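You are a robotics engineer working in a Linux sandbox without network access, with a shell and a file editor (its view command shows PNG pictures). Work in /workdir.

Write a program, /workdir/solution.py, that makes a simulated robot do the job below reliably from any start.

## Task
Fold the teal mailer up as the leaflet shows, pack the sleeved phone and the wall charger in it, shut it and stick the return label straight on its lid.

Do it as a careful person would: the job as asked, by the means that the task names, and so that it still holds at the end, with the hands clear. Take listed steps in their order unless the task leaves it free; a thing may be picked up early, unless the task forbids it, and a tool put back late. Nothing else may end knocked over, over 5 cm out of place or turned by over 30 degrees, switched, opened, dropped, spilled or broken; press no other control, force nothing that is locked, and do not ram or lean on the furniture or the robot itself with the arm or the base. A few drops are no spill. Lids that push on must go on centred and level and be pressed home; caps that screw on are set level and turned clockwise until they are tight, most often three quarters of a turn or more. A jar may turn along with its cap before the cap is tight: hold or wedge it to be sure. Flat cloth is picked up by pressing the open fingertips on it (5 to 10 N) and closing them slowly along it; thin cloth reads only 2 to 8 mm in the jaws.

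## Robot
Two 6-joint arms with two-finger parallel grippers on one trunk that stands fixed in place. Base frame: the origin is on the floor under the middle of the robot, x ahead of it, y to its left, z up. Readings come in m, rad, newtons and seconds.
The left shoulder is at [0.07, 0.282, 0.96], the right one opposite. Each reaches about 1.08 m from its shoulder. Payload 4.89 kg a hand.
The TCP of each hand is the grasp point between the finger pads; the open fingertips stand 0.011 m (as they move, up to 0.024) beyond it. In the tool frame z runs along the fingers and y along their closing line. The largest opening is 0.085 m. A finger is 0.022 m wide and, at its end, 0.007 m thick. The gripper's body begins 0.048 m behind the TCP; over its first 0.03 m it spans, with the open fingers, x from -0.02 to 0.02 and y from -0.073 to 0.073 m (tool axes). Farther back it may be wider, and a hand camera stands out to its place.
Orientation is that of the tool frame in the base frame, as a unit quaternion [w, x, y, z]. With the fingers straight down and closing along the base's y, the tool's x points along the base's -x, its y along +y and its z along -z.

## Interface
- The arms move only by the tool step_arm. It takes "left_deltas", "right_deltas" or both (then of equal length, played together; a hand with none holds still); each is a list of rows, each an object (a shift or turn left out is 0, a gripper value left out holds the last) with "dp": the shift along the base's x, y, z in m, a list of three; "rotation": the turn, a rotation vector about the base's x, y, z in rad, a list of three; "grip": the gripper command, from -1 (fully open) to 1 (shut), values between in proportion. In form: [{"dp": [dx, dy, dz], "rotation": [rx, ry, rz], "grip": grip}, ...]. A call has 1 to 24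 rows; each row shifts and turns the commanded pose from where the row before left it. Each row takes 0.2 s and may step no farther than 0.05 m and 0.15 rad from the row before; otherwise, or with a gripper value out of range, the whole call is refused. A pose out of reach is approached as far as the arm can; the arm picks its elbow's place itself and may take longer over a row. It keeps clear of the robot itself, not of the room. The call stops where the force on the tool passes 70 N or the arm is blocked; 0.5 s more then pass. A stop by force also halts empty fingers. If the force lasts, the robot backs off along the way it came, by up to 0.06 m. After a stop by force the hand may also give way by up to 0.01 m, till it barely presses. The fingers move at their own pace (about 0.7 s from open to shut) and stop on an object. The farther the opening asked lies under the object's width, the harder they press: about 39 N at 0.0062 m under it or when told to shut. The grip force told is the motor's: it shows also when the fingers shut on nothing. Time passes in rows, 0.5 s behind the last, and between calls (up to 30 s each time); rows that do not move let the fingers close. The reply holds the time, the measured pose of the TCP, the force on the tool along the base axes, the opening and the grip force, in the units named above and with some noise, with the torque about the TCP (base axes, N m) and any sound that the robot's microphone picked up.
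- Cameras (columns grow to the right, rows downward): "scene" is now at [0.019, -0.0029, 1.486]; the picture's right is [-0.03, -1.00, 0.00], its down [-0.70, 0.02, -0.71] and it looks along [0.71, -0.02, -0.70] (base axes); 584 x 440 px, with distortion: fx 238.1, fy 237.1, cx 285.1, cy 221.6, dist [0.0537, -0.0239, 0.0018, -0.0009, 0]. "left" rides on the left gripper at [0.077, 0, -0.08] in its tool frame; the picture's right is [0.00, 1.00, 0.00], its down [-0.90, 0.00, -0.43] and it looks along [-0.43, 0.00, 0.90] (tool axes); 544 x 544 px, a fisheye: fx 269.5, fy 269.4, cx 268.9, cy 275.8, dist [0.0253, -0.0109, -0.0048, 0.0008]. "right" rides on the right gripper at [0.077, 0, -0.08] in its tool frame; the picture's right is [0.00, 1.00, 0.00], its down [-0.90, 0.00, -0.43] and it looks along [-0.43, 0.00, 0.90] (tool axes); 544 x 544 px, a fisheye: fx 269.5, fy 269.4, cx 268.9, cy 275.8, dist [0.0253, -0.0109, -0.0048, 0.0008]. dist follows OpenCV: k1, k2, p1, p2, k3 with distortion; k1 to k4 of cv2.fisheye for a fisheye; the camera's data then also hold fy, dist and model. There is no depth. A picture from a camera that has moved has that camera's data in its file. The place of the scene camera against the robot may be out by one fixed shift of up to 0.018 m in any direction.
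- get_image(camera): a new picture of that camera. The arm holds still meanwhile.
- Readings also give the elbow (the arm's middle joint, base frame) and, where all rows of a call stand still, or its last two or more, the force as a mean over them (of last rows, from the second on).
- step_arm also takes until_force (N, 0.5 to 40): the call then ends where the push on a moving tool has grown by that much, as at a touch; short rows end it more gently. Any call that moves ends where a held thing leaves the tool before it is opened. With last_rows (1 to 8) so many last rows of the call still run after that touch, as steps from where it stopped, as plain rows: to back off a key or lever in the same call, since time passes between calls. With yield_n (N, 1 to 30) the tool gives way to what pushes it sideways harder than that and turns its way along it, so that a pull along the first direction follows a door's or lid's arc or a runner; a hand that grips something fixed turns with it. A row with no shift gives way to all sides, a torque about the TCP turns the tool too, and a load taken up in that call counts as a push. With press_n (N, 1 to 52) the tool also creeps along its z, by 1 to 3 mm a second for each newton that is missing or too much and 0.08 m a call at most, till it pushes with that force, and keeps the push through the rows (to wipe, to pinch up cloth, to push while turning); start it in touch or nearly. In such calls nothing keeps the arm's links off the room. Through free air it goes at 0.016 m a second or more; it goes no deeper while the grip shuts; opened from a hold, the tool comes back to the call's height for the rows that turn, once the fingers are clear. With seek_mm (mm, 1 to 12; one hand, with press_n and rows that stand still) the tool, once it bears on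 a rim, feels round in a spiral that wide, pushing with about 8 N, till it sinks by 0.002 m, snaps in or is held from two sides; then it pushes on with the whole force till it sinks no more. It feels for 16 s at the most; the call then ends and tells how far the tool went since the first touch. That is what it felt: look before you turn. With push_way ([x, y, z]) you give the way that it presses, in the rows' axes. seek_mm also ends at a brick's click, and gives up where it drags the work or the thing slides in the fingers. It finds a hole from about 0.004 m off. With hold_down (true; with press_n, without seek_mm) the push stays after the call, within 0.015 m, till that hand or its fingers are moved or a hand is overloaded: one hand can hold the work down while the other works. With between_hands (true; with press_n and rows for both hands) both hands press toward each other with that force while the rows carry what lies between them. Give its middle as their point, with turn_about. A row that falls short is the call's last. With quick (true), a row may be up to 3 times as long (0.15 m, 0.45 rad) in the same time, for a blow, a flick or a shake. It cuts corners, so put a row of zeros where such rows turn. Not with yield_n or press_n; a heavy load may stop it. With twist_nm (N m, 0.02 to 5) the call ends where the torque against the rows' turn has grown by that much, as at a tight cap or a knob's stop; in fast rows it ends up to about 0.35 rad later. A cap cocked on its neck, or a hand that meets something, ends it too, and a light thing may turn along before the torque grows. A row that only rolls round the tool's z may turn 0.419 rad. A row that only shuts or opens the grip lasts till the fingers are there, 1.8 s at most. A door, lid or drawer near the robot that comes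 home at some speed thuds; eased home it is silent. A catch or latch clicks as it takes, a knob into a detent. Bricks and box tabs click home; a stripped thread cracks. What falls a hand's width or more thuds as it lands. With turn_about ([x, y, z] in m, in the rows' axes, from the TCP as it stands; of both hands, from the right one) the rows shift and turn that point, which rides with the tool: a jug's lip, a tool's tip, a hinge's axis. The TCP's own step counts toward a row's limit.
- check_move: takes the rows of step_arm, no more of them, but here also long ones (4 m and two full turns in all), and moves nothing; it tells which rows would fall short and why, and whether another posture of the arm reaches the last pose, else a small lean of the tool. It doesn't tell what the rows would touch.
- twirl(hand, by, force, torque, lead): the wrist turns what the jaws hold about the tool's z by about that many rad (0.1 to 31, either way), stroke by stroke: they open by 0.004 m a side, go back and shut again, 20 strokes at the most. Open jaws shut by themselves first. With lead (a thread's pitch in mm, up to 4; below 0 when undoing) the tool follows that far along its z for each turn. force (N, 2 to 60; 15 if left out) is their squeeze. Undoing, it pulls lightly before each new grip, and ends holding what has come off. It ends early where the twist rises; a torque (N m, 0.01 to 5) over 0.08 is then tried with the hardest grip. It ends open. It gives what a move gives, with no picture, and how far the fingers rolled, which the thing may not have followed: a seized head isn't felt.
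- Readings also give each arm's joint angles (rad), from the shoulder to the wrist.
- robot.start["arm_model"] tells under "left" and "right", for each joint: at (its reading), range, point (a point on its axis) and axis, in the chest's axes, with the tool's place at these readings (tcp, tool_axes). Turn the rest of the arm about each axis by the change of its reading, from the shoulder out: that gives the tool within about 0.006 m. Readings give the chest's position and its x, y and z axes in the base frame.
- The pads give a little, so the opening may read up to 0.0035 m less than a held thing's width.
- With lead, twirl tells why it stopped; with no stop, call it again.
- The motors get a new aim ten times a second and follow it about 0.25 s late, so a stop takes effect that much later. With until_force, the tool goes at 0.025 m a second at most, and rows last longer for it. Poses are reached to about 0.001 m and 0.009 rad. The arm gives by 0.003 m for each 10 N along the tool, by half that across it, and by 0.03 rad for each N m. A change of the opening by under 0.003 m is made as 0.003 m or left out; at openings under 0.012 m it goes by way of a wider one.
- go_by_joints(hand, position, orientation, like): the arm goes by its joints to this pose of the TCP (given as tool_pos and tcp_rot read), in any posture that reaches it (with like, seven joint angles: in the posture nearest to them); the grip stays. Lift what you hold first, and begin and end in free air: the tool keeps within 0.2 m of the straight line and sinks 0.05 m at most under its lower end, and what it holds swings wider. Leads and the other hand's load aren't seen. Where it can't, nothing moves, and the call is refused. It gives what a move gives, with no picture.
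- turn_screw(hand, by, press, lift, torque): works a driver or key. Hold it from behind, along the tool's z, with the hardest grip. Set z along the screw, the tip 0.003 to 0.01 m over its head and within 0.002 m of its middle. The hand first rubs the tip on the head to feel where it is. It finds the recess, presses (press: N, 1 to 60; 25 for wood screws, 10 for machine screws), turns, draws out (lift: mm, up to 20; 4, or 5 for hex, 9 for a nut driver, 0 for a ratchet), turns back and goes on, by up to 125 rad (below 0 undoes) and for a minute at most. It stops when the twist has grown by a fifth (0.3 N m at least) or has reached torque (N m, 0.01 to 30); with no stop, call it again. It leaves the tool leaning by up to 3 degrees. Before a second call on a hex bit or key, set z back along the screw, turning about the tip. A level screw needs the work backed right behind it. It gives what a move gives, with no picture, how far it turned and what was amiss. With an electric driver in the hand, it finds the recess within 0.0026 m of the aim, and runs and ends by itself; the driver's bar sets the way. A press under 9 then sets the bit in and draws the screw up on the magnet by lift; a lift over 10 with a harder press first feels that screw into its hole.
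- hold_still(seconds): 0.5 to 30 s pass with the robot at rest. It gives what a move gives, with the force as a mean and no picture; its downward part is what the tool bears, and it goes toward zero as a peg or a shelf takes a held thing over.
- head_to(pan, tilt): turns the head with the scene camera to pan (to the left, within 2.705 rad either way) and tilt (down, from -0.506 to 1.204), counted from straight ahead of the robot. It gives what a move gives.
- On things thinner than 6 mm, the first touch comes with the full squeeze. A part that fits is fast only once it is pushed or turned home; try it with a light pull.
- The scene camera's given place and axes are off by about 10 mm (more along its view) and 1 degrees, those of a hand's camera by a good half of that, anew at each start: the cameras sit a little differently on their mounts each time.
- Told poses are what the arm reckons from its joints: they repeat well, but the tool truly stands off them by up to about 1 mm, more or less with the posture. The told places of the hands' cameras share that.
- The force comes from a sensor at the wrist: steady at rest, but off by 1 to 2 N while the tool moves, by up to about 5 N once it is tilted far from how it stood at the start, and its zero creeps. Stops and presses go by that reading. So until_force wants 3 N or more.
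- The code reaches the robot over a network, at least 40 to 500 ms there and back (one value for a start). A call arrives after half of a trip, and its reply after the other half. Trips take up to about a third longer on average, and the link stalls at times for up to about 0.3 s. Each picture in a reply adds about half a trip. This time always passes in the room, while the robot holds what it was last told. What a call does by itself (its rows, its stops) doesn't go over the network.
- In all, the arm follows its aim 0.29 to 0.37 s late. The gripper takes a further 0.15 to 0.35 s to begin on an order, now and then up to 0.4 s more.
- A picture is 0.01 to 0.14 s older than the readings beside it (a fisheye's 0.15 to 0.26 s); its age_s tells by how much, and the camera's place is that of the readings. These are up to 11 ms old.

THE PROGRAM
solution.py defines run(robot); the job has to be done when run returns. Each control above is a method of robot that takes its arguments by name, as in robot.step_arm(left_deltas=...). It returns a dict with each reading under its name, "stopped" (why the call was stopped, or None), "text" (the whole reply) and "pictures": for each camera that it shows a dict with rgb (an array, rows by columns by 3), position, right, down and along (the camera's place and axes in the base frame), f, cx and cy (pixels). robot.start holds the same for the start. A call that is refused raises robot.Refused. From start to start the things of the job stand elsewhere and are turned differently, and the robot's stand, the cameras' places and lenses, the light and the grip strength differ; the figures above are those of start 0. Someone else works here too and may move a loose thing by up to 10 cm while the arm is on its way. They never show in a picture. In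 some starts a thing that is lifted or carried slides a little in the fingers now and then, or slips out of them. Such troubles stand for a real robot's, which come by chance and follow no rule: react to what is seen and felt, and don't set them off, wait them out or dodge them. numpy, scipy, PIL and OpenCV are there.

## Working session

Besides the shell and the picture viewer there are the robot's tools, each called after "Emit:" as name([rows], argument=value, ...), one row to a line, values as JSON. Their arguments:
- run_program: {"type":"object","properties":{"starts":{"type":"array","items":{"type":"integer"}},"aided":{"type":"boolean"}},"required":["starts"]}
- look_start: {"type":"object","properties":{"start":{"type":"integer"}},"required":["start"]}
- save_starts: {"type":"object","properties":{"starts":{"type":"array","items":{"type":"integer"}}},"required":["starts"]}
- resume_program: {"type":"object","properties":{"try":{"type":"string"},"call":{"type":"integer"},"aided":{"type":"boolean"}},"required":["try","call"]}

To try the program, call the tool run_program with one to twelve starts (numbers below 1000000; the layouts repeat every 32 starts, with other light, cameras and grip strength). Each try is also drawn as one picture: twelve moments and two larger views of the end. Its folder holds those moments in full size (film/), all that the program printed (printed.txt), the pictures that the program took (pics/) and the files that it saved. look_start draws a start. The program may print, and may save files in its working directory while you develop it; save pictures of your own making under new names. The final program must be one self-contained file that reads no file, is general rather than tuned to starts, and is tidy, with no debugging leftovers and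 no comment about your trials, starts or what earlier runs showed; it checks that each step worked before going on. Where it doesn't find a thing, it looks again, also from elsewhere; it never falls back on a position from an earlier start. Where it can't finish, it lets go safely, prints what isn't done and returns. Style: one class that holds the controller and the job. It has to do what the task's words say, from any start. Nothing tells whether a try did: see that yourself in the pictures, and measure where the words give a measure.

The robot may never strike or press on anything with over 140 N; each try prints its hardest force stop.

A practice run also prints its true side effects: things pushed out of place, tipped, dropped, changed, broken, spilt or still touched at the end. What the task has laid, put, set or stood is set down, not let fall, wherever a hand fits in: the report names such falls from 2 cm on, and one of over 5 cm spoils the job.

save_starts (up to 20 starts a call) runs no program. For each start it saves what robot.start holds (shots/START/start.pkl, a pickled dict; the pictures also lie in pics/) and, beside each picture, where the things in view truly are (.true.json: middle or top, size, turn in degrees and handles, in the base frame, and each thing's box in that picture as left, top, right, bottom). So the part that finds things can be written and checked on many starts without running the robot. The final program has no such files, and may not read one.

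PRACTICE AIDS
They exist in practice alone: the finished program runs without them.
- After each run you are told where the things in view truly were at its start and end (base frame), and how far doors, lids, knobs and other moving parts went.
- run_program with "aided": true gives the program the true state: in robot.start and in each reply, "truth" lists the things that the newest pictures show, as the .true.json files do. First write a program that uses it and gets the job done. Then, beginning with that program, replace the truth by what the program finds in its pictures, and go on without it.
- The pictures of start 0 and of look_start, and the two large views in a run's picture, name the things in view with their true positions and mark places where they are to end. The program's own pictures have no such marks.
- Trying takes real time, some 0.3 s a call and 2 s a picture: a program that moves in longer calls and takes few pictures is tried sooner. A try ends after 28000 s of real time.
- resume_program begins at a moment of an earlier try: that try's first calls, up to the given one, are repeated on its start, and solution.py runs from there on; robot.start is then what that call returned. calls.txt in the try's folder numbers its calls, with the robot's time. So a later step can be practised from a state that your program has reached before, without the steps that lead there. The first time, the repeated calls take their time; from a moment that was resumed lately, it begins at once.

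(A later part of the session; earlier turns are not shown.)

```bash
cd /workdir; ls runs | tail -20; ls runs/048_start81; sed -n 175,195p runs/048_start81/calls.txt | cut -c1-400; cat runs/048_start81/printed.txt; cat runs/048_start56/printed.txt
```

```text
047_start46
047_start49
047_start50
047_start53
047_start54
048_start55
048_start56
048_start57
048_start58
048_start60
048_start61
048_start62
048_start63
048_start77
048_start81
048_start82
048_start86
049_start56
049_start81
050_start81
calls.txt
film.png
printed.txt
solution.py
175 383.0 s get_image
176 383.2 s get_image
177 386.5 s step_arm
178 388.0 s hold_still
179 388.1 s get_image
180 388.3 s get_image
181 391.7 s step_arm
182 394.9 s step_arm
183 397.8 s step_arm
184 400.8 s step_arm
185 402.5 s step_arm
186 404.4 s step_arm
187 407.4 s step_arm
188 409.4 s step_arm
189 412.8 s step_arm
190 414.2 s hold_still
191 414.4 s get_image
192 414.6 s get_image
193 417.9 s step_arm
194 422.0 s step_arm
195 423.8 s step_arm
While trying to fold the tuck flap: stopped in row 5 (left hand): the force on the tool passed its limit at 70 N (the readings are from after the stop); the commanded pose is now the measured one
The mailer is folded, packed, shut and labelled.
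The check after trying to stand the walls upright has failed.
The check after trying to stand the walls upright has failed.
The check after trying to stand the walls upright has failed.
While trying to pack the phone: stopped in row 7 (left hand): the held thing left the tool; the commanded pose is now the measured one
The mailer is folded, packed, shut and labelled.
```

```bash
cd /workdir; cat src/e_fold.py
```

```text
    # ------------------------------------------------------------------ folding

    def touching(self, point, normal, rot, **rest):
        """The waypoint at which the shut fingertips touch a face at `point`, from the side `normal`."""
        normal = np.asarray(normal, float)
        stand_off = 11.0 * abs(rot[:, 0] @ normal) + 7.3 * abs(rot[:, 1] @ normal)
        return self.at(np.asarray(point, float) + stand_off * normal, rot, **rest)

    def behind(self, hinge, outward, angle, reach, rot, **rest):
        """The fingertips on the outer face of a panel that is folded up by `angle` about a level crease."""
        outward = np.asarray(outward, float)
        normal = sin(angle) * outward - cos(angle) * Z
        point = np.asarray(hinge, float) + reach * (cos(angle) * outward + sin(angle) * Z) + CARD / 2 * normal
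        return self.touching(point, normal, rot, **rest)

    def press_path(self, spot, along, camera, sink=12.0):
        """The path on which a hand comes down to hold the card against the table."""
        rot = tool(along, camera)
        tip = self.touching([*spot, CARD], Z, rot).tip
        rot = self.axes @ rot
        return [Way(tip + 90 * Z - 40 * rot[:, 2], rot, SHUT), Way(tip + 10 * Z), Way(tip - sink * Z, speed=50)]

    def hold_base(self, hand):
        s = SIDE[hand]
        return self.press_path([s * 20, 5], [-s * 0.3, 0.26, -1], [s, -1, 0], 14)

    def hold_far(self, hand):
        """The hand comes in under the lid and holds the base beyond the reach of the front wall."""
        s = SIDE[hand]
        press = self.press_path([s * 22, 24], [-s * 0.45, 0.17, -1], [s * 0.2, -1, 0], 15)
        return [self.at([s * 150, -30, 100], gap=SHUT)._replace(rot=press[0].rot),
                self.at([s * 22, -20, 40])] + press[1:]

    def hold_near(self, hand):
        """The hand holds the base with its knuckles in front of the wings."""
        s = SIDE[hand]
        return self.press_path([s * 10, 7], [-s * 0.22, 0.34, -1], -Y, 14)

    def hold_rim(self, hand):
        """The hand presses on the outer edge of a side wall, clear of the lid."""
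        s = SIDE[hand]
        rot, tip = tool([-s * 0.3, 0, -1], s * X), np.array([s * 93.0, 5, 60.0])
        return [self.at(tip + [s * 25, 0, 60], rot, SHUT), self.at(tip + 10 * Z), self.at(tip - 13 * Z, speed=50)]

    def lift_off(self, hand):
        tip, rot = self.aim[hand][:2]
        return [Way(tip + 18 * Z, speed=80), Way(tip + 100 * Z - 40 * rot[:, 2])]

    def stand_clear(self, expected=(), **spots):
        """Both hands go aside, or to the spot given, and look at the mailer."""
        self.move({hand: self.lift_off(hand) * (hand == self.holder) + [spots.get(hand, self.aside(hand))]
                   for hand in HANDS})
        self.holder = None
        return self.find_mailer(expected)

    def step_back(self, expected):
        """The hand that has folded something goes aside and looks at what has become of it."""
        hand = OTHER[self.holder]
        self.go(hand, [self.aside(hand)])
        self.find_mailer(expected)

    def hold(self, hand, approach=None):
        """This hand takes over holding the mailer down."""
        if self.holder != hand:
            self.stand_clear()
            self.go(hand, (approach or self.hold_base)(hand))
            self.holder = hand

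    def slide_to(self, x, y):
        """The holding hand slides the mailer over the table."""
        tip, shift = self.measured(self.holder).tip - 7 * Z, [x, y, TABLE] - self.origin
        self.go(self.holder, [Way(tip), Way(tip + shift + 2 * unit(shift))], 60)
        self.origin = self.origin + shift
        self.stand_clear()

    def edge(self, x):
        """Where the table's front edge runs under the mailer, at this x."""
        return (self.table_front - self.origin[0] - x * self.axes[0, 0]) / self.axes[0, 1]

    def fold_back_wall(self):
        """The left hand tips the blank over the table's edge, so that the right one gets under the lid."""
        if self.holder or self.angles:
            self.stand_clear({'back': 50.0})
        if self.angles.get('back', 0.0) < 20 and not self.lay_ready():
            return False
        steep, low = (tool([0, cos(pitch), -sin(pitch)], -Y) for pitch in (55, 32))
        edge = self.edge(0)

        def tipping(angle):
            return self.touching([-20, edge - 75 * cos(angle), CARD - 75 * sin(angle)], Z, steep)

        def under_lid(angle, x=104.0, roll=-90.0, reach=112.0):
            t = min(angle, 90) / 90
            rot = tool([-cos(20 + 12 * t), 0.25 * (1 - t), -sin(20 + 12 * t)], [0, sin(roll * t), cos(roll * t)])
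            return self.behind([x, 52.5, 1.5], Y, angle, reach, rot)

        self.move({'left': [tipping(-40)._replace(gap=SHUT), tipping(-8)],
                   'right': [self.at([190, 150, 130], None, SHUT)._replace(rot=under_lid(16).rot), under_lid(16, 165)]})
        self.go('left', [tipping(19)], 50)
        self.say('tipped')
        self.go('right', [under_lid(16)], 150)
        self.say('under')
        hold = self.touching([25, edge + 19, CARD], Z, low)
        self.go('left', [tipping(-12)._replace(speed=60), Way(hold.tip + 30 * Z, hold.rot),
                         Way(hold.tip - 16 * Z, speed=50)])
        self.say('held')
        self.go('right', [under_lid(a) for a in [*span(16, 136, 12), *span(136, 55, 27)]], 130)
        self.say('raised')

        def on_wall(angle, x=-20.0, reach=48.0):
            rot = tool([-cos(62), 0, -sin(62)], [-0.5, 0.85, 0.2])
            return self.behind([x, 52.5, 1.5], Y, angle, reach - max(angle - 135, 0) / 6, rot)

        onto = [under_lid(a, 92, 70, 175 - 0.65 * a) for a in span(30, 124, 19)]
        onto += [on_wall(124, 75, 94), on_wall(126, 20, 80), on_wall(126)]
        self.move({'left': [Way(hold.tip + 25 * Z, speed=80), self.at([-90, -40, 70])]
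                   + self.press_path([-182, 20], [0.33, 0.1, -1], -Y, 16),
                   'right': [under_lid(45, 165), under_lid(45, 165, 70, 143)]})
        self.holder, self.angles['back'] = 'left', 50.0
        self.say('held')
        self.go('right', onto, 130)
        self.say('on wall')
        self.go('right', [on_wall(a) for a in span(126, 166, 10)] + [self.at([-20, 16, 5]), Way(wait=2.0)], 50)
        self.say('over')
        self.go('right', [on_wall(a) for a in span(166, 126, 20)] + onto[:0:-1] + [under_lid(68, 170, 70, 130)], 150)
        self.angles.update({'left back ear': -20.0, 'right back ear': -20.0})
        self.step_back({'back': 83.0})
        return self.angles['back'] > 62

    def fold_front_wall(self):
        """A finger of the left hand gets under the overhanging front wall and bends it over."""
        def under_wall(angle):
            pitch = np.interp(angle, [0, 60, 130, 170], [48, 41, 41, 56])
            x, reach = np.interp(angle, [60, 130], [-35, -20]), 46 - max(angle - 135, 0) / 6
            return self.behind([x, -52.5, 1.5], -Y, angle, reach,
                               tool([0.15 * min(angle, 60) / 60, cos(pitch), -sin(pitch)], -Y))

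        self.hold('right', self.hold_far)
        self.go('left', [self.at([-35, -126, 50], tool([0, cos(55), -sin(55)], -Y), SHUT), self.at([-35, -126, -26])])
        self.say('held')
        self.go('left', [self.at([-35, -97, -26])] + [under_wall(a) for a in span(0, 166, 12)]
                + [self.at([-20, -13, 6]), Way(wait=2.0)], 70)
        self.say('over')
        self.go('left', [under_wall(a) for a in span(166, 80, 25)] + [self.at([-60, -110, 70])], 150)
        self.angles.update({'left front ear': -38.0, 'right front ear': -38.0})
        self.step_back({'front': 88.0})
        return self.angles['front'] > 62

    def fold_ears(self, hand):
        """One finger sweeps the back ear and then the front ear round, past square."""
        self.hold(OTHER[hand])
        s = SIDE[hand]
        finger = tool([-s * cos(35), 0, -sin(35)], -Y)
        path = [self.at([s * 200, -60, 110], finger, SHUT)]
        for end in (1, -1):
            def behind_ear(angle, height=18.0):
                reach, behind = 34.0, 1.5 + 11 * abs(cos(angle)) + 4 * abs(sin(angle))
                return self.at([s * (84.7 + reach * cos(angle) + behind * sin(angle)),
                                end * (53.5 - reach * sin(angle) + behind * cos(angle)), height])
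            path += [self.at([s * 160, end * 112, 40]), self.at([s * 104, end * 112, 18])]
            path += [behind_ear(a)._replace(speed=70) for a in span(-42, 164, 21)] + [Way(wait=2.0)]
            self.go(hand, path)
            self.say('over')
            path = [behind_ear(a)._replace(speed=120) for a in span(164, 80, 30)] + [self.at([s * 150, end * 20, 50])]
        self.go(hand, path)
        ears = hand + ' front ear', hand + ' back ear'
        self.step_back({'front': 82.0, 'back': 77.0, ears[0]: 90.0, ears[1]: 86.0})
        return all(self.angles[ear] > 58 for ear in ears)

    def raise_side_wall(self, hand):
        """A finger gets under the overhanging end of a side wall, raises it and bends it over the ears."""
        s = SIDE[hand]
        self.hold(OTHER[hand])
        if not -24 < self.edge(s * 195) < 10:
            self.slide_to(self.origin[0] + self.edge(s * 195) + 14, self.origin[1])
            self.hold(OTHER[hand])

        def finger(pitch, swing):
            return tool([-s * cos(pitch) * cos(swing), cos(pitch) * sin(swing), -sin(pitch)],
                        [-s * 0.3, -1, 0.6 * cos(pitch)])

        y = min(self.edge(s * 195) - 20, -32)

        def under_wall(angle):
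            rot = finger(np.interp(angle, [0, 90], [30, 42]), np.interp(angle, [0, 90], [35, 20]))
            return self.behind([s * 88, np.interp(angle, [12, 40], [y, -8]), 1.5], s * X, angle, 102, rot)

        def over_ears(angle):
            rot = finger(np.interp(angle, [90, 225], [42, 68]), 20)
            return self.behind([s * 86, -8, 60], s * X, angle, 42, rot)

        start = under_wall(0)
        self.go(hand, [self.at([s * 235, y - 12, 70], None, SHUT)._replace(rot=start.rot),
                       self.at([s * 235, y - 12, -24])])
        self.say('ready')
        self.go(hand, [self.at([s * 192, y, -24])] + [under_wall(a) for a in span(0, 90, 10)], 90)
        self.say('up')
        self.go(hand, [over_ears(a) for a in span(90, 204, 15)] + [Way(wait=2.5)], 70)
        self.say('over')
        self.go(hand, [over_ears(a) for a in span(204, 150, 27)]
                + [self.at([s * 110, -8, 135]), self.at([s * 190, -20, 130])], 150)
        self.clicks = 0
        self.step_back({hand + ' outer': 50.0, hand + ' top': 60.0, hand + ' inner': 15.0})
        return self.angles[hand + ' outer'] > 28

    def stand_walls_up(self):
        """The right hand sets the front and back wall upright: leaning, their ears stand too high."""
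        self.hold('left')
        side, front = tool([-cos(32), 0, -sin(32)], -Y), tool([-0.5, 0.42, -0.75], -Y)
        self.go('right', [self.at([200, 110, 130], side, SHUT), self.behind([175, 52.5, 1.5], Y, 62, 125, side)]
                + [self.behind([106, 52.5, 1.5], Y, a, 125, side) for a in (62, 76, 92)], 150)
        self.say('back up')
        self.go('right', [self.behind([106, 52.5, 1.5], Y, 80, 125, side), self.at([200, 85, 130]),
                          self.at([190, -110, 110]), self.behind([30, -52.5, 1.5], -Y, 55, 50, front)]
                + [self.behind([30, -52.5, 1.5], -Y, a, 50, front, speed=60) for a in (75, 93)])
        self.say('front up')
        self.go('right', [self.at([40, -100, 60]), self.at([190, -90, 120])])
        self.step_back({'front': 89.0, 'back': 84.0})
        return self.angles['front'] > 81 and self.angles['back'] > 76

    def lock_side_wall(self, hand):
        """One finger holds the outer wall up from outside; the other turns the inner wall down to it."""
        s = SIDE[hand]

        def jaws(outside, inside):
            across = np.subtract(outside, inside)
            gap = np.linalg.norm(across)
            along = np.array([s * across[1], 0, -across[0]]) / gap
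            x, z = np.add(outside, inside) / 2
            return self.at([s * x, -3, z], tool(along * cos(15) + Y * sin(15), -Y), gap)

        def rolling(angle):
            # Pushed near its foot, and slightly upward, the inner wall rides over the floor to the slots.
            reach = np.interp(angle, [190, 240, 270], [37, 51, 40])
            inside = np.array([82 + reach * cos(angle) - 1.5 * sin(angle), 61 + reach * sin(angle) + 1.5 * cos(angle)])
            return jaws([90.0, min(43, inside[1])], inside)

        def nearing(x, z):
            return jaws([x + 35, z - 52], [x, z])

        self.hold(OTHER[hand])
        self.go(hand, [nearing(175, 100), nearing(145, 87), nearing(85, 90)._replace(speed=90),
                       rolling(128)._replace(speed=70)])
        self.say('raised')
        self.go(hand, [rolling(a) for a in span(128, 240, 10)], 45)
        self.say('half')
        self.go(hand, [rolling(a) for a in span(240, 264, 6)] + [rolling(270)._replace(gap=8, wait=0.6)], 25)
        self.say('shut')
        self.go(hand, [self.at([s * 85, -3, 6])], 25)
        self.say('clicked')
        self.grip(hand, 18)
        self.go(hand, [self.at([s * 85, -15, 75], speed=100), Way(gap=SHUT, wait=0.6), self.at([s * 83, -3, 69]),
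                       self.at([s * 83, -3, 50], speed=30), Way(wait=0.2)])
        self.say('pressed')
        self.go(hand, [self.at([s * 85, -10, 100])])
        self.angles.update({'front': 90.0, 'back': 89.0, hand + ' front ear': 90.0, hand + ' back ear': 90.0,
                            hand + ' top': 92.0, hand + ' inner': 87.0})
        self.step_back({hand + ' outer': 90.0})
        return self.clicks > 0 and self.angles[hand + ' outer'] > 78

    @staticmethod
    def on_lid(lid, x, length):
        """The point of the lid's middle plane this far from its hinge, with the lid `lid` above level."""
        return np.array([x, 53.5 - length * cos(lid), 60.0 + length * sin(lid)])

    def fold_wing(self, hand):
        """One finger sweeps a wing round till it lies on the lid, and then bends the lid back with it."""
        self.hold(OTHER[hand], self.hold_near)
        s, rest = SIDE[hand], self.lid_angle()
        low, bent, free = 82 + (rest - 90) / 4, 140.0, 105.0

        def behind_wing(angle, lid):
            swing = np.interp(angle, [0, 100, 160], [-10, 55, 78])
            reach = np.interp(angle, [0, 60, 120, 180], [38, 34, 38, 34])
            lean = min(lid, np.interp(angle, [20, 130], [97, 112]))
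            up, ahead = np.array([0, -cos(lean), sin(lean)]), np.array([0, -sin(lean), -cos(lean)])
            rot = tool(-s * cos(swing) * X - sin(swing) * ahead - 0.55 * up, -up)
            ahead = np.array([0, -sin(lid), -cos(lid)])
            point = self.on_lid(lid, s * 77, 48) + reach * (s * cos(angle) * X + sin(angle) * ahead)
            point = point + CARD / 2 * (s * sin(angle) * X - cos(angle) * ahead)
            return self.at(point + 11 * rot[:, 0] - 6.5 * (cos(swing) * ahead - s * sin(swing) * X), rot, SHUT)

        first = behind_wing(-36, rest)
        self.go(hand, [first._replace(tip=first.tip + self.axes @ [s * 60, -55, 35]),
                       Way(first.tip + self.axes @ [s * 45, 0, 10]), first])
        self.say('behind')
        # The lid's crease is softer than the wing's, so the lid comes forward with the finger.
        self.go(hand, [behind_wing(a, np.interp(a, [-10, 40, 140, 175], [rest, low, low, 90]))
                       for a in span(-36, 175, 15)]
                + [behind_wing(175, lid) for lid in span(90, bent, 15)] + [Way(wait=1.4)], 70)
        self.say('wing over')
        self.go(hand, [behind_wing(175, (bent + 2 * free) / 3)] + [behind_wing(a, free) for a in span(175, 75, 25)]
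                + [Way(behind_wing(75, free).tip + self.axes @ [s * 50, -25, 30])], 130)
        facing = self.at(*viewing([s * 80, 45, 110], [-s * 0.1, 0.6, -0.8], -Y, 290)[:3])
        self.stand_clear({'lid': -18.0, hand + ' wing': 95.0}, **{hand: facing})
        return self.angles[hand + ' wing'] > 82

    def fold_flap(self):
        """The right hand takes the flap loosely by its end, and folds it while it bends the lid back."""
        def fork(lid, flap, reach=27.0, gap=6.0):
            outward = np.array([0, -cos(lid - flap), sin(lid - flap)])
            return self.at(self.on_lid(lid, 38, 101) + reach * outward, tool(-outward, X), gap)

        self.hold('left')
        lid, found = self.lid_angle(), self.angles.get('flap', 0.0)
        flap = max(found, lid - 100)
        start = fork(lid, found, gap=70)._replace(rot=fork(lid, flap).rot)
        self.go('right', [start._replace(tip=start.tip - 70 * start.rot[:, 2]), start._replace(speed=120)])
        self.grip('right', 6)
        self.say('forked')
        self.go('right', [fork(lid + t * (158 - lid), flap + t * (118 - flap)) for t in span(0, 1, 0.1)]
                + [Way(wait=0.6)], 120)
        self.say('flap over')
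        self.go('right', [fork(158 - t * 32, 118 - t * 58) for t in span(0, 1, 0.25)]
                + [fork(126, 60, gap=24)._replace(wait=0.4), fork(126, 60, 80, 24)], 120)
        self.step_back({'lid': -26.0, 'flap': 42.0})
        return self.angles['flap'] > 20 and self.lid_angle() > 106

    def draw_in(self):
        """The right hand slides the mailer wholly onto the table, and well into the reach of the left one."""
        x, points = self.table_front + 68, self.obstacles()
        y = np.clip(420 - np.sqrt(880.0 ** 2 - (x - 60) ** 2), self.origin[1], self.origin[1] + 90)
        while y > self.origin[1] and distance_to(rectangle(x - 55, x + 110, y - 90, y + 90), points).min() < 50:
            y -= 5
        self.hold('right', self.hold_near)
        self.slide_to(x, y)
        return self.origin[0] > self.table_front + 52
```

```bash
cd /workdir; cat src/a_head.py
```

```text
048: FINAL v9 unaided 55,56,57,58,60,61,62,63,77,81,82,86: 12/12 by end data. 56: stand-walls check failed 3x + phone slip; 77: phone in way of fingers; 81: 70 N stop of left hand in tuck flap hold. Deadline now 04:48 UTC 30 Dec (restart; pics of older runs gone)
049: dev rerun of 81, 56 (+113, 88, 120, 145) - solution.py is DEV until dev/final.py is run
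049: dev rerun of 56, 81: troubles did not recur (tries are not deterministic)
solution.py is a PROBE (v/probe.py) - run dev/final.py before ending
"""Folds the teal mailer, packs the phone and the charger, shuts the lid and labels it.

Lengths are in mm and angles in degrees.  The mailer's frame lies on the table under the
middle of its base: x to the right as seen from its front wall, y toward the lid, z up.
"""
import re
from collections import namedtuple
from contextlib import suppress
from types import SimpleNamespace

import cv2
import numpy as np
from scipy.spatial.transform import Rotation

HANDS = ('left', 'right')
SIDE = {'left': -1, 'right': 1}
OTHER = {'left': 'right', 'right': 'left'}
X, Y, Z = np.eye(3)
TABLE = 740.0
CARD = 3.0
DEPTH = 435.0       # of the free part of the table, in front of the leaflet
LABEL = np.array([20.0, 0.0, 60.0])     # where the leaflet has the label's middle
SHUT = 1.5          # opening at which the two fingers work as one without squeezing

# A waypoint of the fingertips; a field left at None stays as it was.
Way = namedtuple('Way', 'tip rot gap speed wait', defaults=(None, None, None, None, 0.0))


def cos(a):
    return np.cos(np.radians(a))


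def sin(a):
    return np.sin(np.radians(a))


def wrap(a):
    return (a + 180.0) % 360.0 - 180.0


def unit(v):
    v = np.asarray(v, float)
    return v / np.linalg.norm(v)


def turn(axis, angle):
    return Rotation.from_rotvec(unit(axis) * np.radians(angle)).as_matrix()


def tool(along, camera):
    """Tool axes with the fingers pointing `along` and the camera on the side `camera`."""
    z = unit(along)
    x = unit(np.asarray(camera, float) - z * np.dot(camera, z))
    return np.column_stack([x, np.cross(z, x), z])


def span(a, b, step):
    """Values from just after a to b, at most `step` apart."""
    return np.linspace(a, b, int(np.ceil(abs(b - a) / step - 1e-9)) + 1)[1:]


def overhang(gap):
    """How far the fingertips stand beyond the TCP at this opening."""
    return np.sqrt(57.5 ** 2 - (gap / 2 - 5.5) ** 2) - 33.0


def viewing(target, along, camera, distance):
    """The waypoint from which a hand's camera looks along the fingers at a target."""
    rot = tool(along, camera)
    return Way(np.asarray(target, float) + rot @ [-77.0, 0.0, 104.0 - distance], rot, SHUT)


def posture(hand, tcp, rot):
    """Heading of the arm, the three wrist angles and the stretch (1 = straight) for a pose."""
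    side = -SIDE[hand]
    wrist = tcp - 242.0 * rot[:, 2] - [60.0, 420.0 * side, 960.0]
    heading = np.arctan2(wrist[1], wrist[0]) + side * np.arcsin(min(1.0, 134.0 / np.hypot(*wrist[:2])))
    local = turn(Z, -np.degrees(heading)) @ rot @ turn(Y, 180)
    pitch, swing, roll = Rotation.from_matrix(local).as_euler('YXZ', degrees=True)
    ahead = wrist @ [np.cos(heading), np.sin(heading), 0.0] - 100.0 * cos(pitch)
    stretch = np.hypot(ahead, wrist[2] + 100.0 * sin(pitch)) / 817.0
    return np.array([np.degrees(heading), pitch, swing, roll]), stretch


def orientation(angles):
    """The tool axes that go with the angles of `posture`."""
    local = Rotation.from_euler('YXZ', angles[1:], degrees=True).as_matrix()
    return turn(Z, angles[0]) @ local @ turn(Y, 180)
```

```bash
cd /workdir; cat v/probe.py; grep -h -A1 -E "forked|flap over" runs/047_start*/log.txt | cut -c1-330 | head -40; cat src/z_dev.py
```

```text
import pickle
def run(robot):
    out={'start':robot.start}
    print(robot.start['text'][:300] if 'hand)' in robot.start['text'] else '')
    out['rest']=robot.hold_still(seconds=0.5)
    for c in ('scene','left','right'): out[c]=robot.get_image(camera=c)
    pickle.dump(out,open('probe.pkl','wb'))
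377.5 #164 forked: Lid=-20 Tuck=5 box(-1 2 y-1 t0) l(-20 6 6)F(-5 -5 26)w0 r(38 96 171)F(1 -1 -0)w6
381.0 #165 flap over: F=90 lFE=90 B=91 lBE=90 Lid=-52 Tuck=101 box(0 3 y-0 t0) l(-19 6 6)F(-4 -3 26)w0 r(39 130 123)F(-2 13 14)w8
   >> stopped in row 4 (right hand): the held thing left the tool; the commanded pose is now the measured one
--
410.4 #164 forked: lFE=90 Tuck=4 box(1 0 y-1 t0) l(-20 5 6)F(-4 -5 26)w0 r(38 100 170)F(1 0 1)w8
   >> stopped in row 10 (right hand): the held thing left the tool; the commanded pose is now the measured one
416.6 #166 flap over: B=91 lBE=90 Lid=-53 Tuck=103 box(1 2 y0 t0) l(-20 6 6)F(-3 -2 26)w0 r(39 129 122)F(-1 14 16)w10
   >> stopped in row 4 (right hand): the held thing left the tool; the commanded pose is now the measured one
--
434.2 #170 forked: Lid=-22 Tuck=12 box(0 0 y-1 t0) l(-20 5 6)F(-4 -5 27)w0 r(38 98 172)F(1 -1 1)w3
437.8 #171 flap over: lBE=90 B=91 Lid=-62 Tuck=113 box(0 2 y0 t0) l(-19 6 6)F(-3 -2 26)w0 r(38 128 120)F(-2 4 6)w3
      saw mailer q0.96 [r] err [-0.5  1.1] -0.7 lid -30(-31) flap 57(56) shot23
--
410.2 #172 forked: Lid=-20 Tuck=3 box(0 2 y-1 t0) l(-19 5 5)F(-4 -6 26)w0 r(37 98 172)F(-0 -1 0)w7
413.8 #173 flap over: B=91 F=90 lFE=90 Lid=-52 lBE=90 Tuck=101 box(0 3 y0 t0) l(-19 6 5)F(-3 -4 26)w0 r(38 128 123)F(-3 6 9)w7
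   >> stopped in row 4 (right hand): the held thing left the tool; the commanded pose is now the measured one
--
406.0 #174 forked: Lid=-18 Tuck=2 box(-1 2 y-1 t0) l(-19 4 7)F(-3 -6 26)w0 r(37 92 172)F(0 0 1)w6
409.4 #175 flap over: B=91 lFE=90 lBE=90 Lid=-51 Tuck=101 box(-1 3 y-0 t0) l(-19 5 7)F(-2 -3 26)w0 r(38 129 123)F(-2 11 14)w10
   >> stopped in row 4 (right hand): the held thing left the tool; the commanded pose is now the measured one
--
379.1 #164 forked: rFE=90 F=90 rW=96 Lid=-23 Tuck=14 box(0 0 y-1 t0) l(-19 5 6)F(-4 -3 24)w0 r(38 99 170)F(1 -2 1)w3
382.5 #165 flap over: B=90 lFE=90 Lid=-62 lBE=90 Tuck=113 box(0 2 y-0 t0) l(-19 7 6)F(-1 -1 23)w0 r(38 129 119)F(-3 4 5)w3
      saw mailer q0.90 [r] err [-2.1  1.2] 0.1 lid -30(-31) flap 58(58) shot22
--
351.0 #162 forked: Lid=-19 Tuck=9 box(1 3 y-1 t0) l(-20 5 7)F(-3 -2 26)w0 r(36 94 173)F(-2 -2 -0)w3
354.3 #163 flap over: lFE=90 F=90 lBE=90 B=91 Lid=-62 Tuck=113 box(2 4 y-1 t0) l(-19 6 7)F(-1 1 25)w0 r(37 128 121)F(-3 7 9)w3
      saw mailer q0.95 [r] err [-3.4  0.8] 0.4 lid -30(-30) flap 55(54) shot22
--
383.2 #179 forked: Tuck=11 Lid=-21 box(-0 2 y-1 t0) l(-21 5 6)F(-3 -4 22)w0 r(38 96 170)F(1 -2 1)w3
386.6 #180 flap over: Tuck=113 Lid=-62 B=91 lBE=90 F=90 lFE=90 box(-0 4 y-1 t0) l(-20 6 6)F(-2 -1 21)w0 r(37 130 120)F(0 9 9)w3
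      saw mailer q0.93 [r] err [-1.2  0.9] -0.1 lid -29(-31) flap 56(55) shot24
--
414.6 #181 forked: Tuck=11 box(1 2 y-1 t0) l(-22 6 5)F(-3 -4 22)w0 r(38 97 173)F(-1 -2 -1)w3
418.0 #182 flap over: Tuck=113 Lid=-62 B=91 lBE=90 F=90 lFE=90 box(1 5 y0 t0) l(-22 7 6)F(-0 -1 20)w0 r(38 128 121)F(-4 7 9)w3
      saw mailer q0.88 [r] err [-2.4  0.5] 0.1 lid -31(-31) flap 57(57) shot25
--
362.4 #163 forked: Tuck=4 box(-0 4 y-2 t0) l(-21 5 6)F(-3 -2 23)w0 r(37 98 171)F(1 -1 1)w7
365.8 #164 flap over: F=90 lFE=90 B=91 Lid=-51 lBE=90 Tuck=101 box(-0 5 y-1 t0) l(-21 6 6)F(-3 -2 22)w0 r(38 130 125)F(-2 11 14)w5
   >> stopped in row 4 (right hand): the held thing left the tool; the commanded pose is now the measured one


SHORT={'front wall':'F','back wall':'B','lid':'Lid','tuck flap':'Tuck'}
for s_,S_ in (('left','l'),('right','r')):
    for a_,b_ in (('front ear','FE'),('back ear','BE'),('outer wall','O'),('wall top','T'),('inner wall','I'),('lid wing','W')): SHORT[s_+' '+a_]=S_+b_
np.set_printoptions(precision=1,suppress=True,linewidth=200)
class Spy:
    def __init__(s,r): s.r=r; s.T={}; s.start=r.start; s.Refused=r.Refused; s.note(r.start); s.n=0
    def note(s,r):
        t=r.get('truth') or []
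        s.T.update({x['name']:x for x in (t['things'] if isinstance(t,dict) else t)})
    def __getattr__(s,n):
        f=getattr(s.r,n)
        def g(**kw):
            r=f(**kw); s.note(r); s.n+=1
            if n!='get_image':
                extra=[l for l in r['text'].split('\n') if l and not l.startswith(('stops so','left_','right_','clock','chest','head pan','left joints','right joints'))]
                if extra: print('   >>',' | '.join(e[:170] for e in extra))
            return r
        return g
class Dev(MailerJob):
    def __init__(s,robot):
        s.raw=robot; spy=Spy(robot); s.shown={}
        if 'left_tool_pos' not in spy.start: spy.start=spy.hold_still(seconds=0.5)
        super().__init__(spy); s.T=spy.T; s.frames=[]
        for h in HANDS:
            if s.aim[h].gap<2: s.aim[h]=s.aim[h]._replace(gap=SHUT)
    def true_things(s):
        T=s.T; g=lambda n,size:Thing(np.array([*T[n]['centre'][:2],0])*1000+Z*(TABLE+size[2]),T[n]['yaw'],np.array(size,float))
        s.things={k:g(n,z) for k,n,z in (('phone','sleeved phone',(126,59,17)),('charger','wall charger',(83,36,22)),('label','return label',(60,101,52.5))) if n in T}
        c=s.things['charger']; s.things['charger']=c._replace(top=c.top-9*turn(Z,c.yaw)[:,0])
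        pad=T.get('orange silicone pad',{'centre':[.707,.423]})['centre']; s.table_front=pad[0]*1000-77; s.table_right=pad[1]*1000-800
    def tpose(s,n='teal mailer'):
        t=s.T[n]; return np.array([t['centre'][0]*1000,t['centre'][1]*1000,t['yaw']])
    def true_frame(s): s.set_pose(s.tpose())
    def true_angles(s):
        N={'front':'front wall','back':'back wall','lid':'lid','flap':'tuck flap'}
        for h in HANDS:
            for a,b in(('front ear','front ear'),('back ear','back ear'),('outer','outer wall'),('top','wall top'),('inner','inner wall'),('wing','lid wing')): N[h+' '+a]=h+' '+b
        return {k:float(s.T['teal mailer '+v]['now']) for k,v in N.items() if 'teal mailer '+v in s.T}
    def saw(s,tag,found,views,pose=None,angles={}):
        o='      saw %s q%.2f [%s]'%(tag,found,''.join(v.camera[0] for v in views))
        if 'teal mailer' in s.T:
            tp=s.tpose(); ta=s.true_angles()
            if tag in('survey','mailer'):
                p=s.pose() if pose is None else pose; o+=' err %s %.1f '%((p-tp)[:2]@flat(tp[2]),wrap(p[2]-tp[2]))+' '.join('%s %.0f(%.0f)'%(k,v,ta.get(k,0)) for k,v in angles.items())
            if tag=='survey' and 'orange silicone pad' in s.T: pad=s.T['orange silicone pad']['centre']; o+=' front %.1f right %.1f'%(s.table_front-pad[0]*1000+77,s.table_right-pad[1]*1000+800)
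            TN={'phone':('sleeved phone',-11),'charger':('wall charger',-9),'label':('return label',0)}
            if tag in TN and TN[tag][0] in s.T:
                t=s.tpose(TN[tag][0]); t[:2]+=flat(t[2])@[TN[tag][1],0]; o+=' err %s %.1f'%((pose-t)[:2]@flat(t[2]),(pose[2]-t[2]+90)%180-90)
            if tag=='held label': o+=' %s'%pose
        else: o+=' %s %s'%(pose,' '.join('%s %.0f'%kv for kv in angles.items()))
        if views is not getattr(s,'lastviews',None) and not hasattr(type(s.raw),'report'):
            import pickle,copy
            s.lastviews=views; s.shots=getattr(s,'shots',0)+1; o+=' shot%d'%s.shots
            P=[dict({k:v for k,v in w.picture.items() if k!='rgb'},camera=w.camera,png=cv2.imencode('.png',w.picture['rgb'])[1]) for w in views]
            pickle.dump(dict(tag=tag,views=P,truth=copy.deepcopy(s.T),state=s.state(),now={k:v for k,v in s.now.items() if k not in('pictures','truth')}),open('shot%02d.pkl'%s.shots,'wb'))
        print(o)
    def state(s):
        pl=lambda x:tuple(x)
        return dict(mounts=dict(s.mounts),pose=s.pose(),angles=dict(s.angles),front=s.table_front,right=s.table_right,things={k:pl(t) for k,t in s.things.items()},holder=s.holder,aim={h:pl(w) for h,w in s.aim.items()},n=s.robot.n,picked=dict(s.picked))
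    def restore(s,d):
        s.mounts=d['mounts']; s.set_pose(d['pose']); s.angles=d['angles']; s.table_front=d['front']; s.table_right=d['right']; s.holder=d['holder']; s.picked=d.get('picked',{})
        s.things={k:Thing(*t) for k,t in d['things'].items()}; s.aim={h:Way(*w) for h,w in d['aim'].items()}
    def persist(s,what,*a):
        import pickle
        s.states=getattr(s,'states',{}); s.states[what]=s.state()
        if hasattr(type(s.raw),'report'): s.raw.save('/workdir/v/p_%s.pkl'%what.replace(' ','_')); pickle.dump(s.states,open('/workdir/v/states.pkl','wb'))
        else: pickle.dump(s.states,open('states.pkl','wb'))
        return super().persist(what,*a)
    def run_from(s,first,last=None):
        steps=s.steps(); names=[x[0] for x in steps]; s.steps=lambda:steps[names.index(first):names.index(last)+1 if last else None]; s.run()
    def say(s,t=''):
        s.last=t
        a={SHORT[n[12:]]:round(float(x['now'])) for n,x in s.T.items() if n[12:] in SHORT}
        ch=' '.join(f'{k}={v}' for k,v in a.items() if abs(v-s.shown.get(k,0))>=1); s.shown.update(a)
        b=s.T.get('teal mailer'); bx=''
        if b:
            d=s.local(np.array(b['centre'])*1000); dy=wrap(b['yaw']-np.degrees(np.arctan2(s.axes[1,0],s.axes[0,0])))
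            bx='box(%.0f %.0f y%.0f t%.0f)'%(d[0],d[1],dy,b['tilt'])
        for n in('sleeved phone','wall charger','return label'):
            x=s.T.get(n)
            if x:
                d=s.local(np.array(x['centre'])*1000); v=(*d,wrap(x['yaw']-s.pose()[2]),x.get('tilt',0))
                if n in s.shown and np.abs(np.array(x['centre'])*1000-s.shown[n]).max()>1.5: bx+=' %s(%.0f %.0f %.0f y%.0f t%.0f)'%(n.split()[1][:5],*v); del s.shown[n]
                s.shown.setdefault(n,np.array(x['centre'])*1000)
        hs=' '.join('%s(%.0f %.0f %.0f)F(%.0f %.0f %.0f)w%.0f'%(h[0],*s.local(s.measured(h).tip),*(s.force(h)@s.axes),s.gap(h)) for h in HANDS)
        rep=''
        if hasattr(type(s.raw),'report'): rep='\n        '+s.raw.report(); s.frames.append((t,s.raw.d.qpos.copy()))
        print('%5.1f #%d %s: %s %s %s'%(s.now['clock'],s.robot.n,t,ch,bx,hs)+rep)
```

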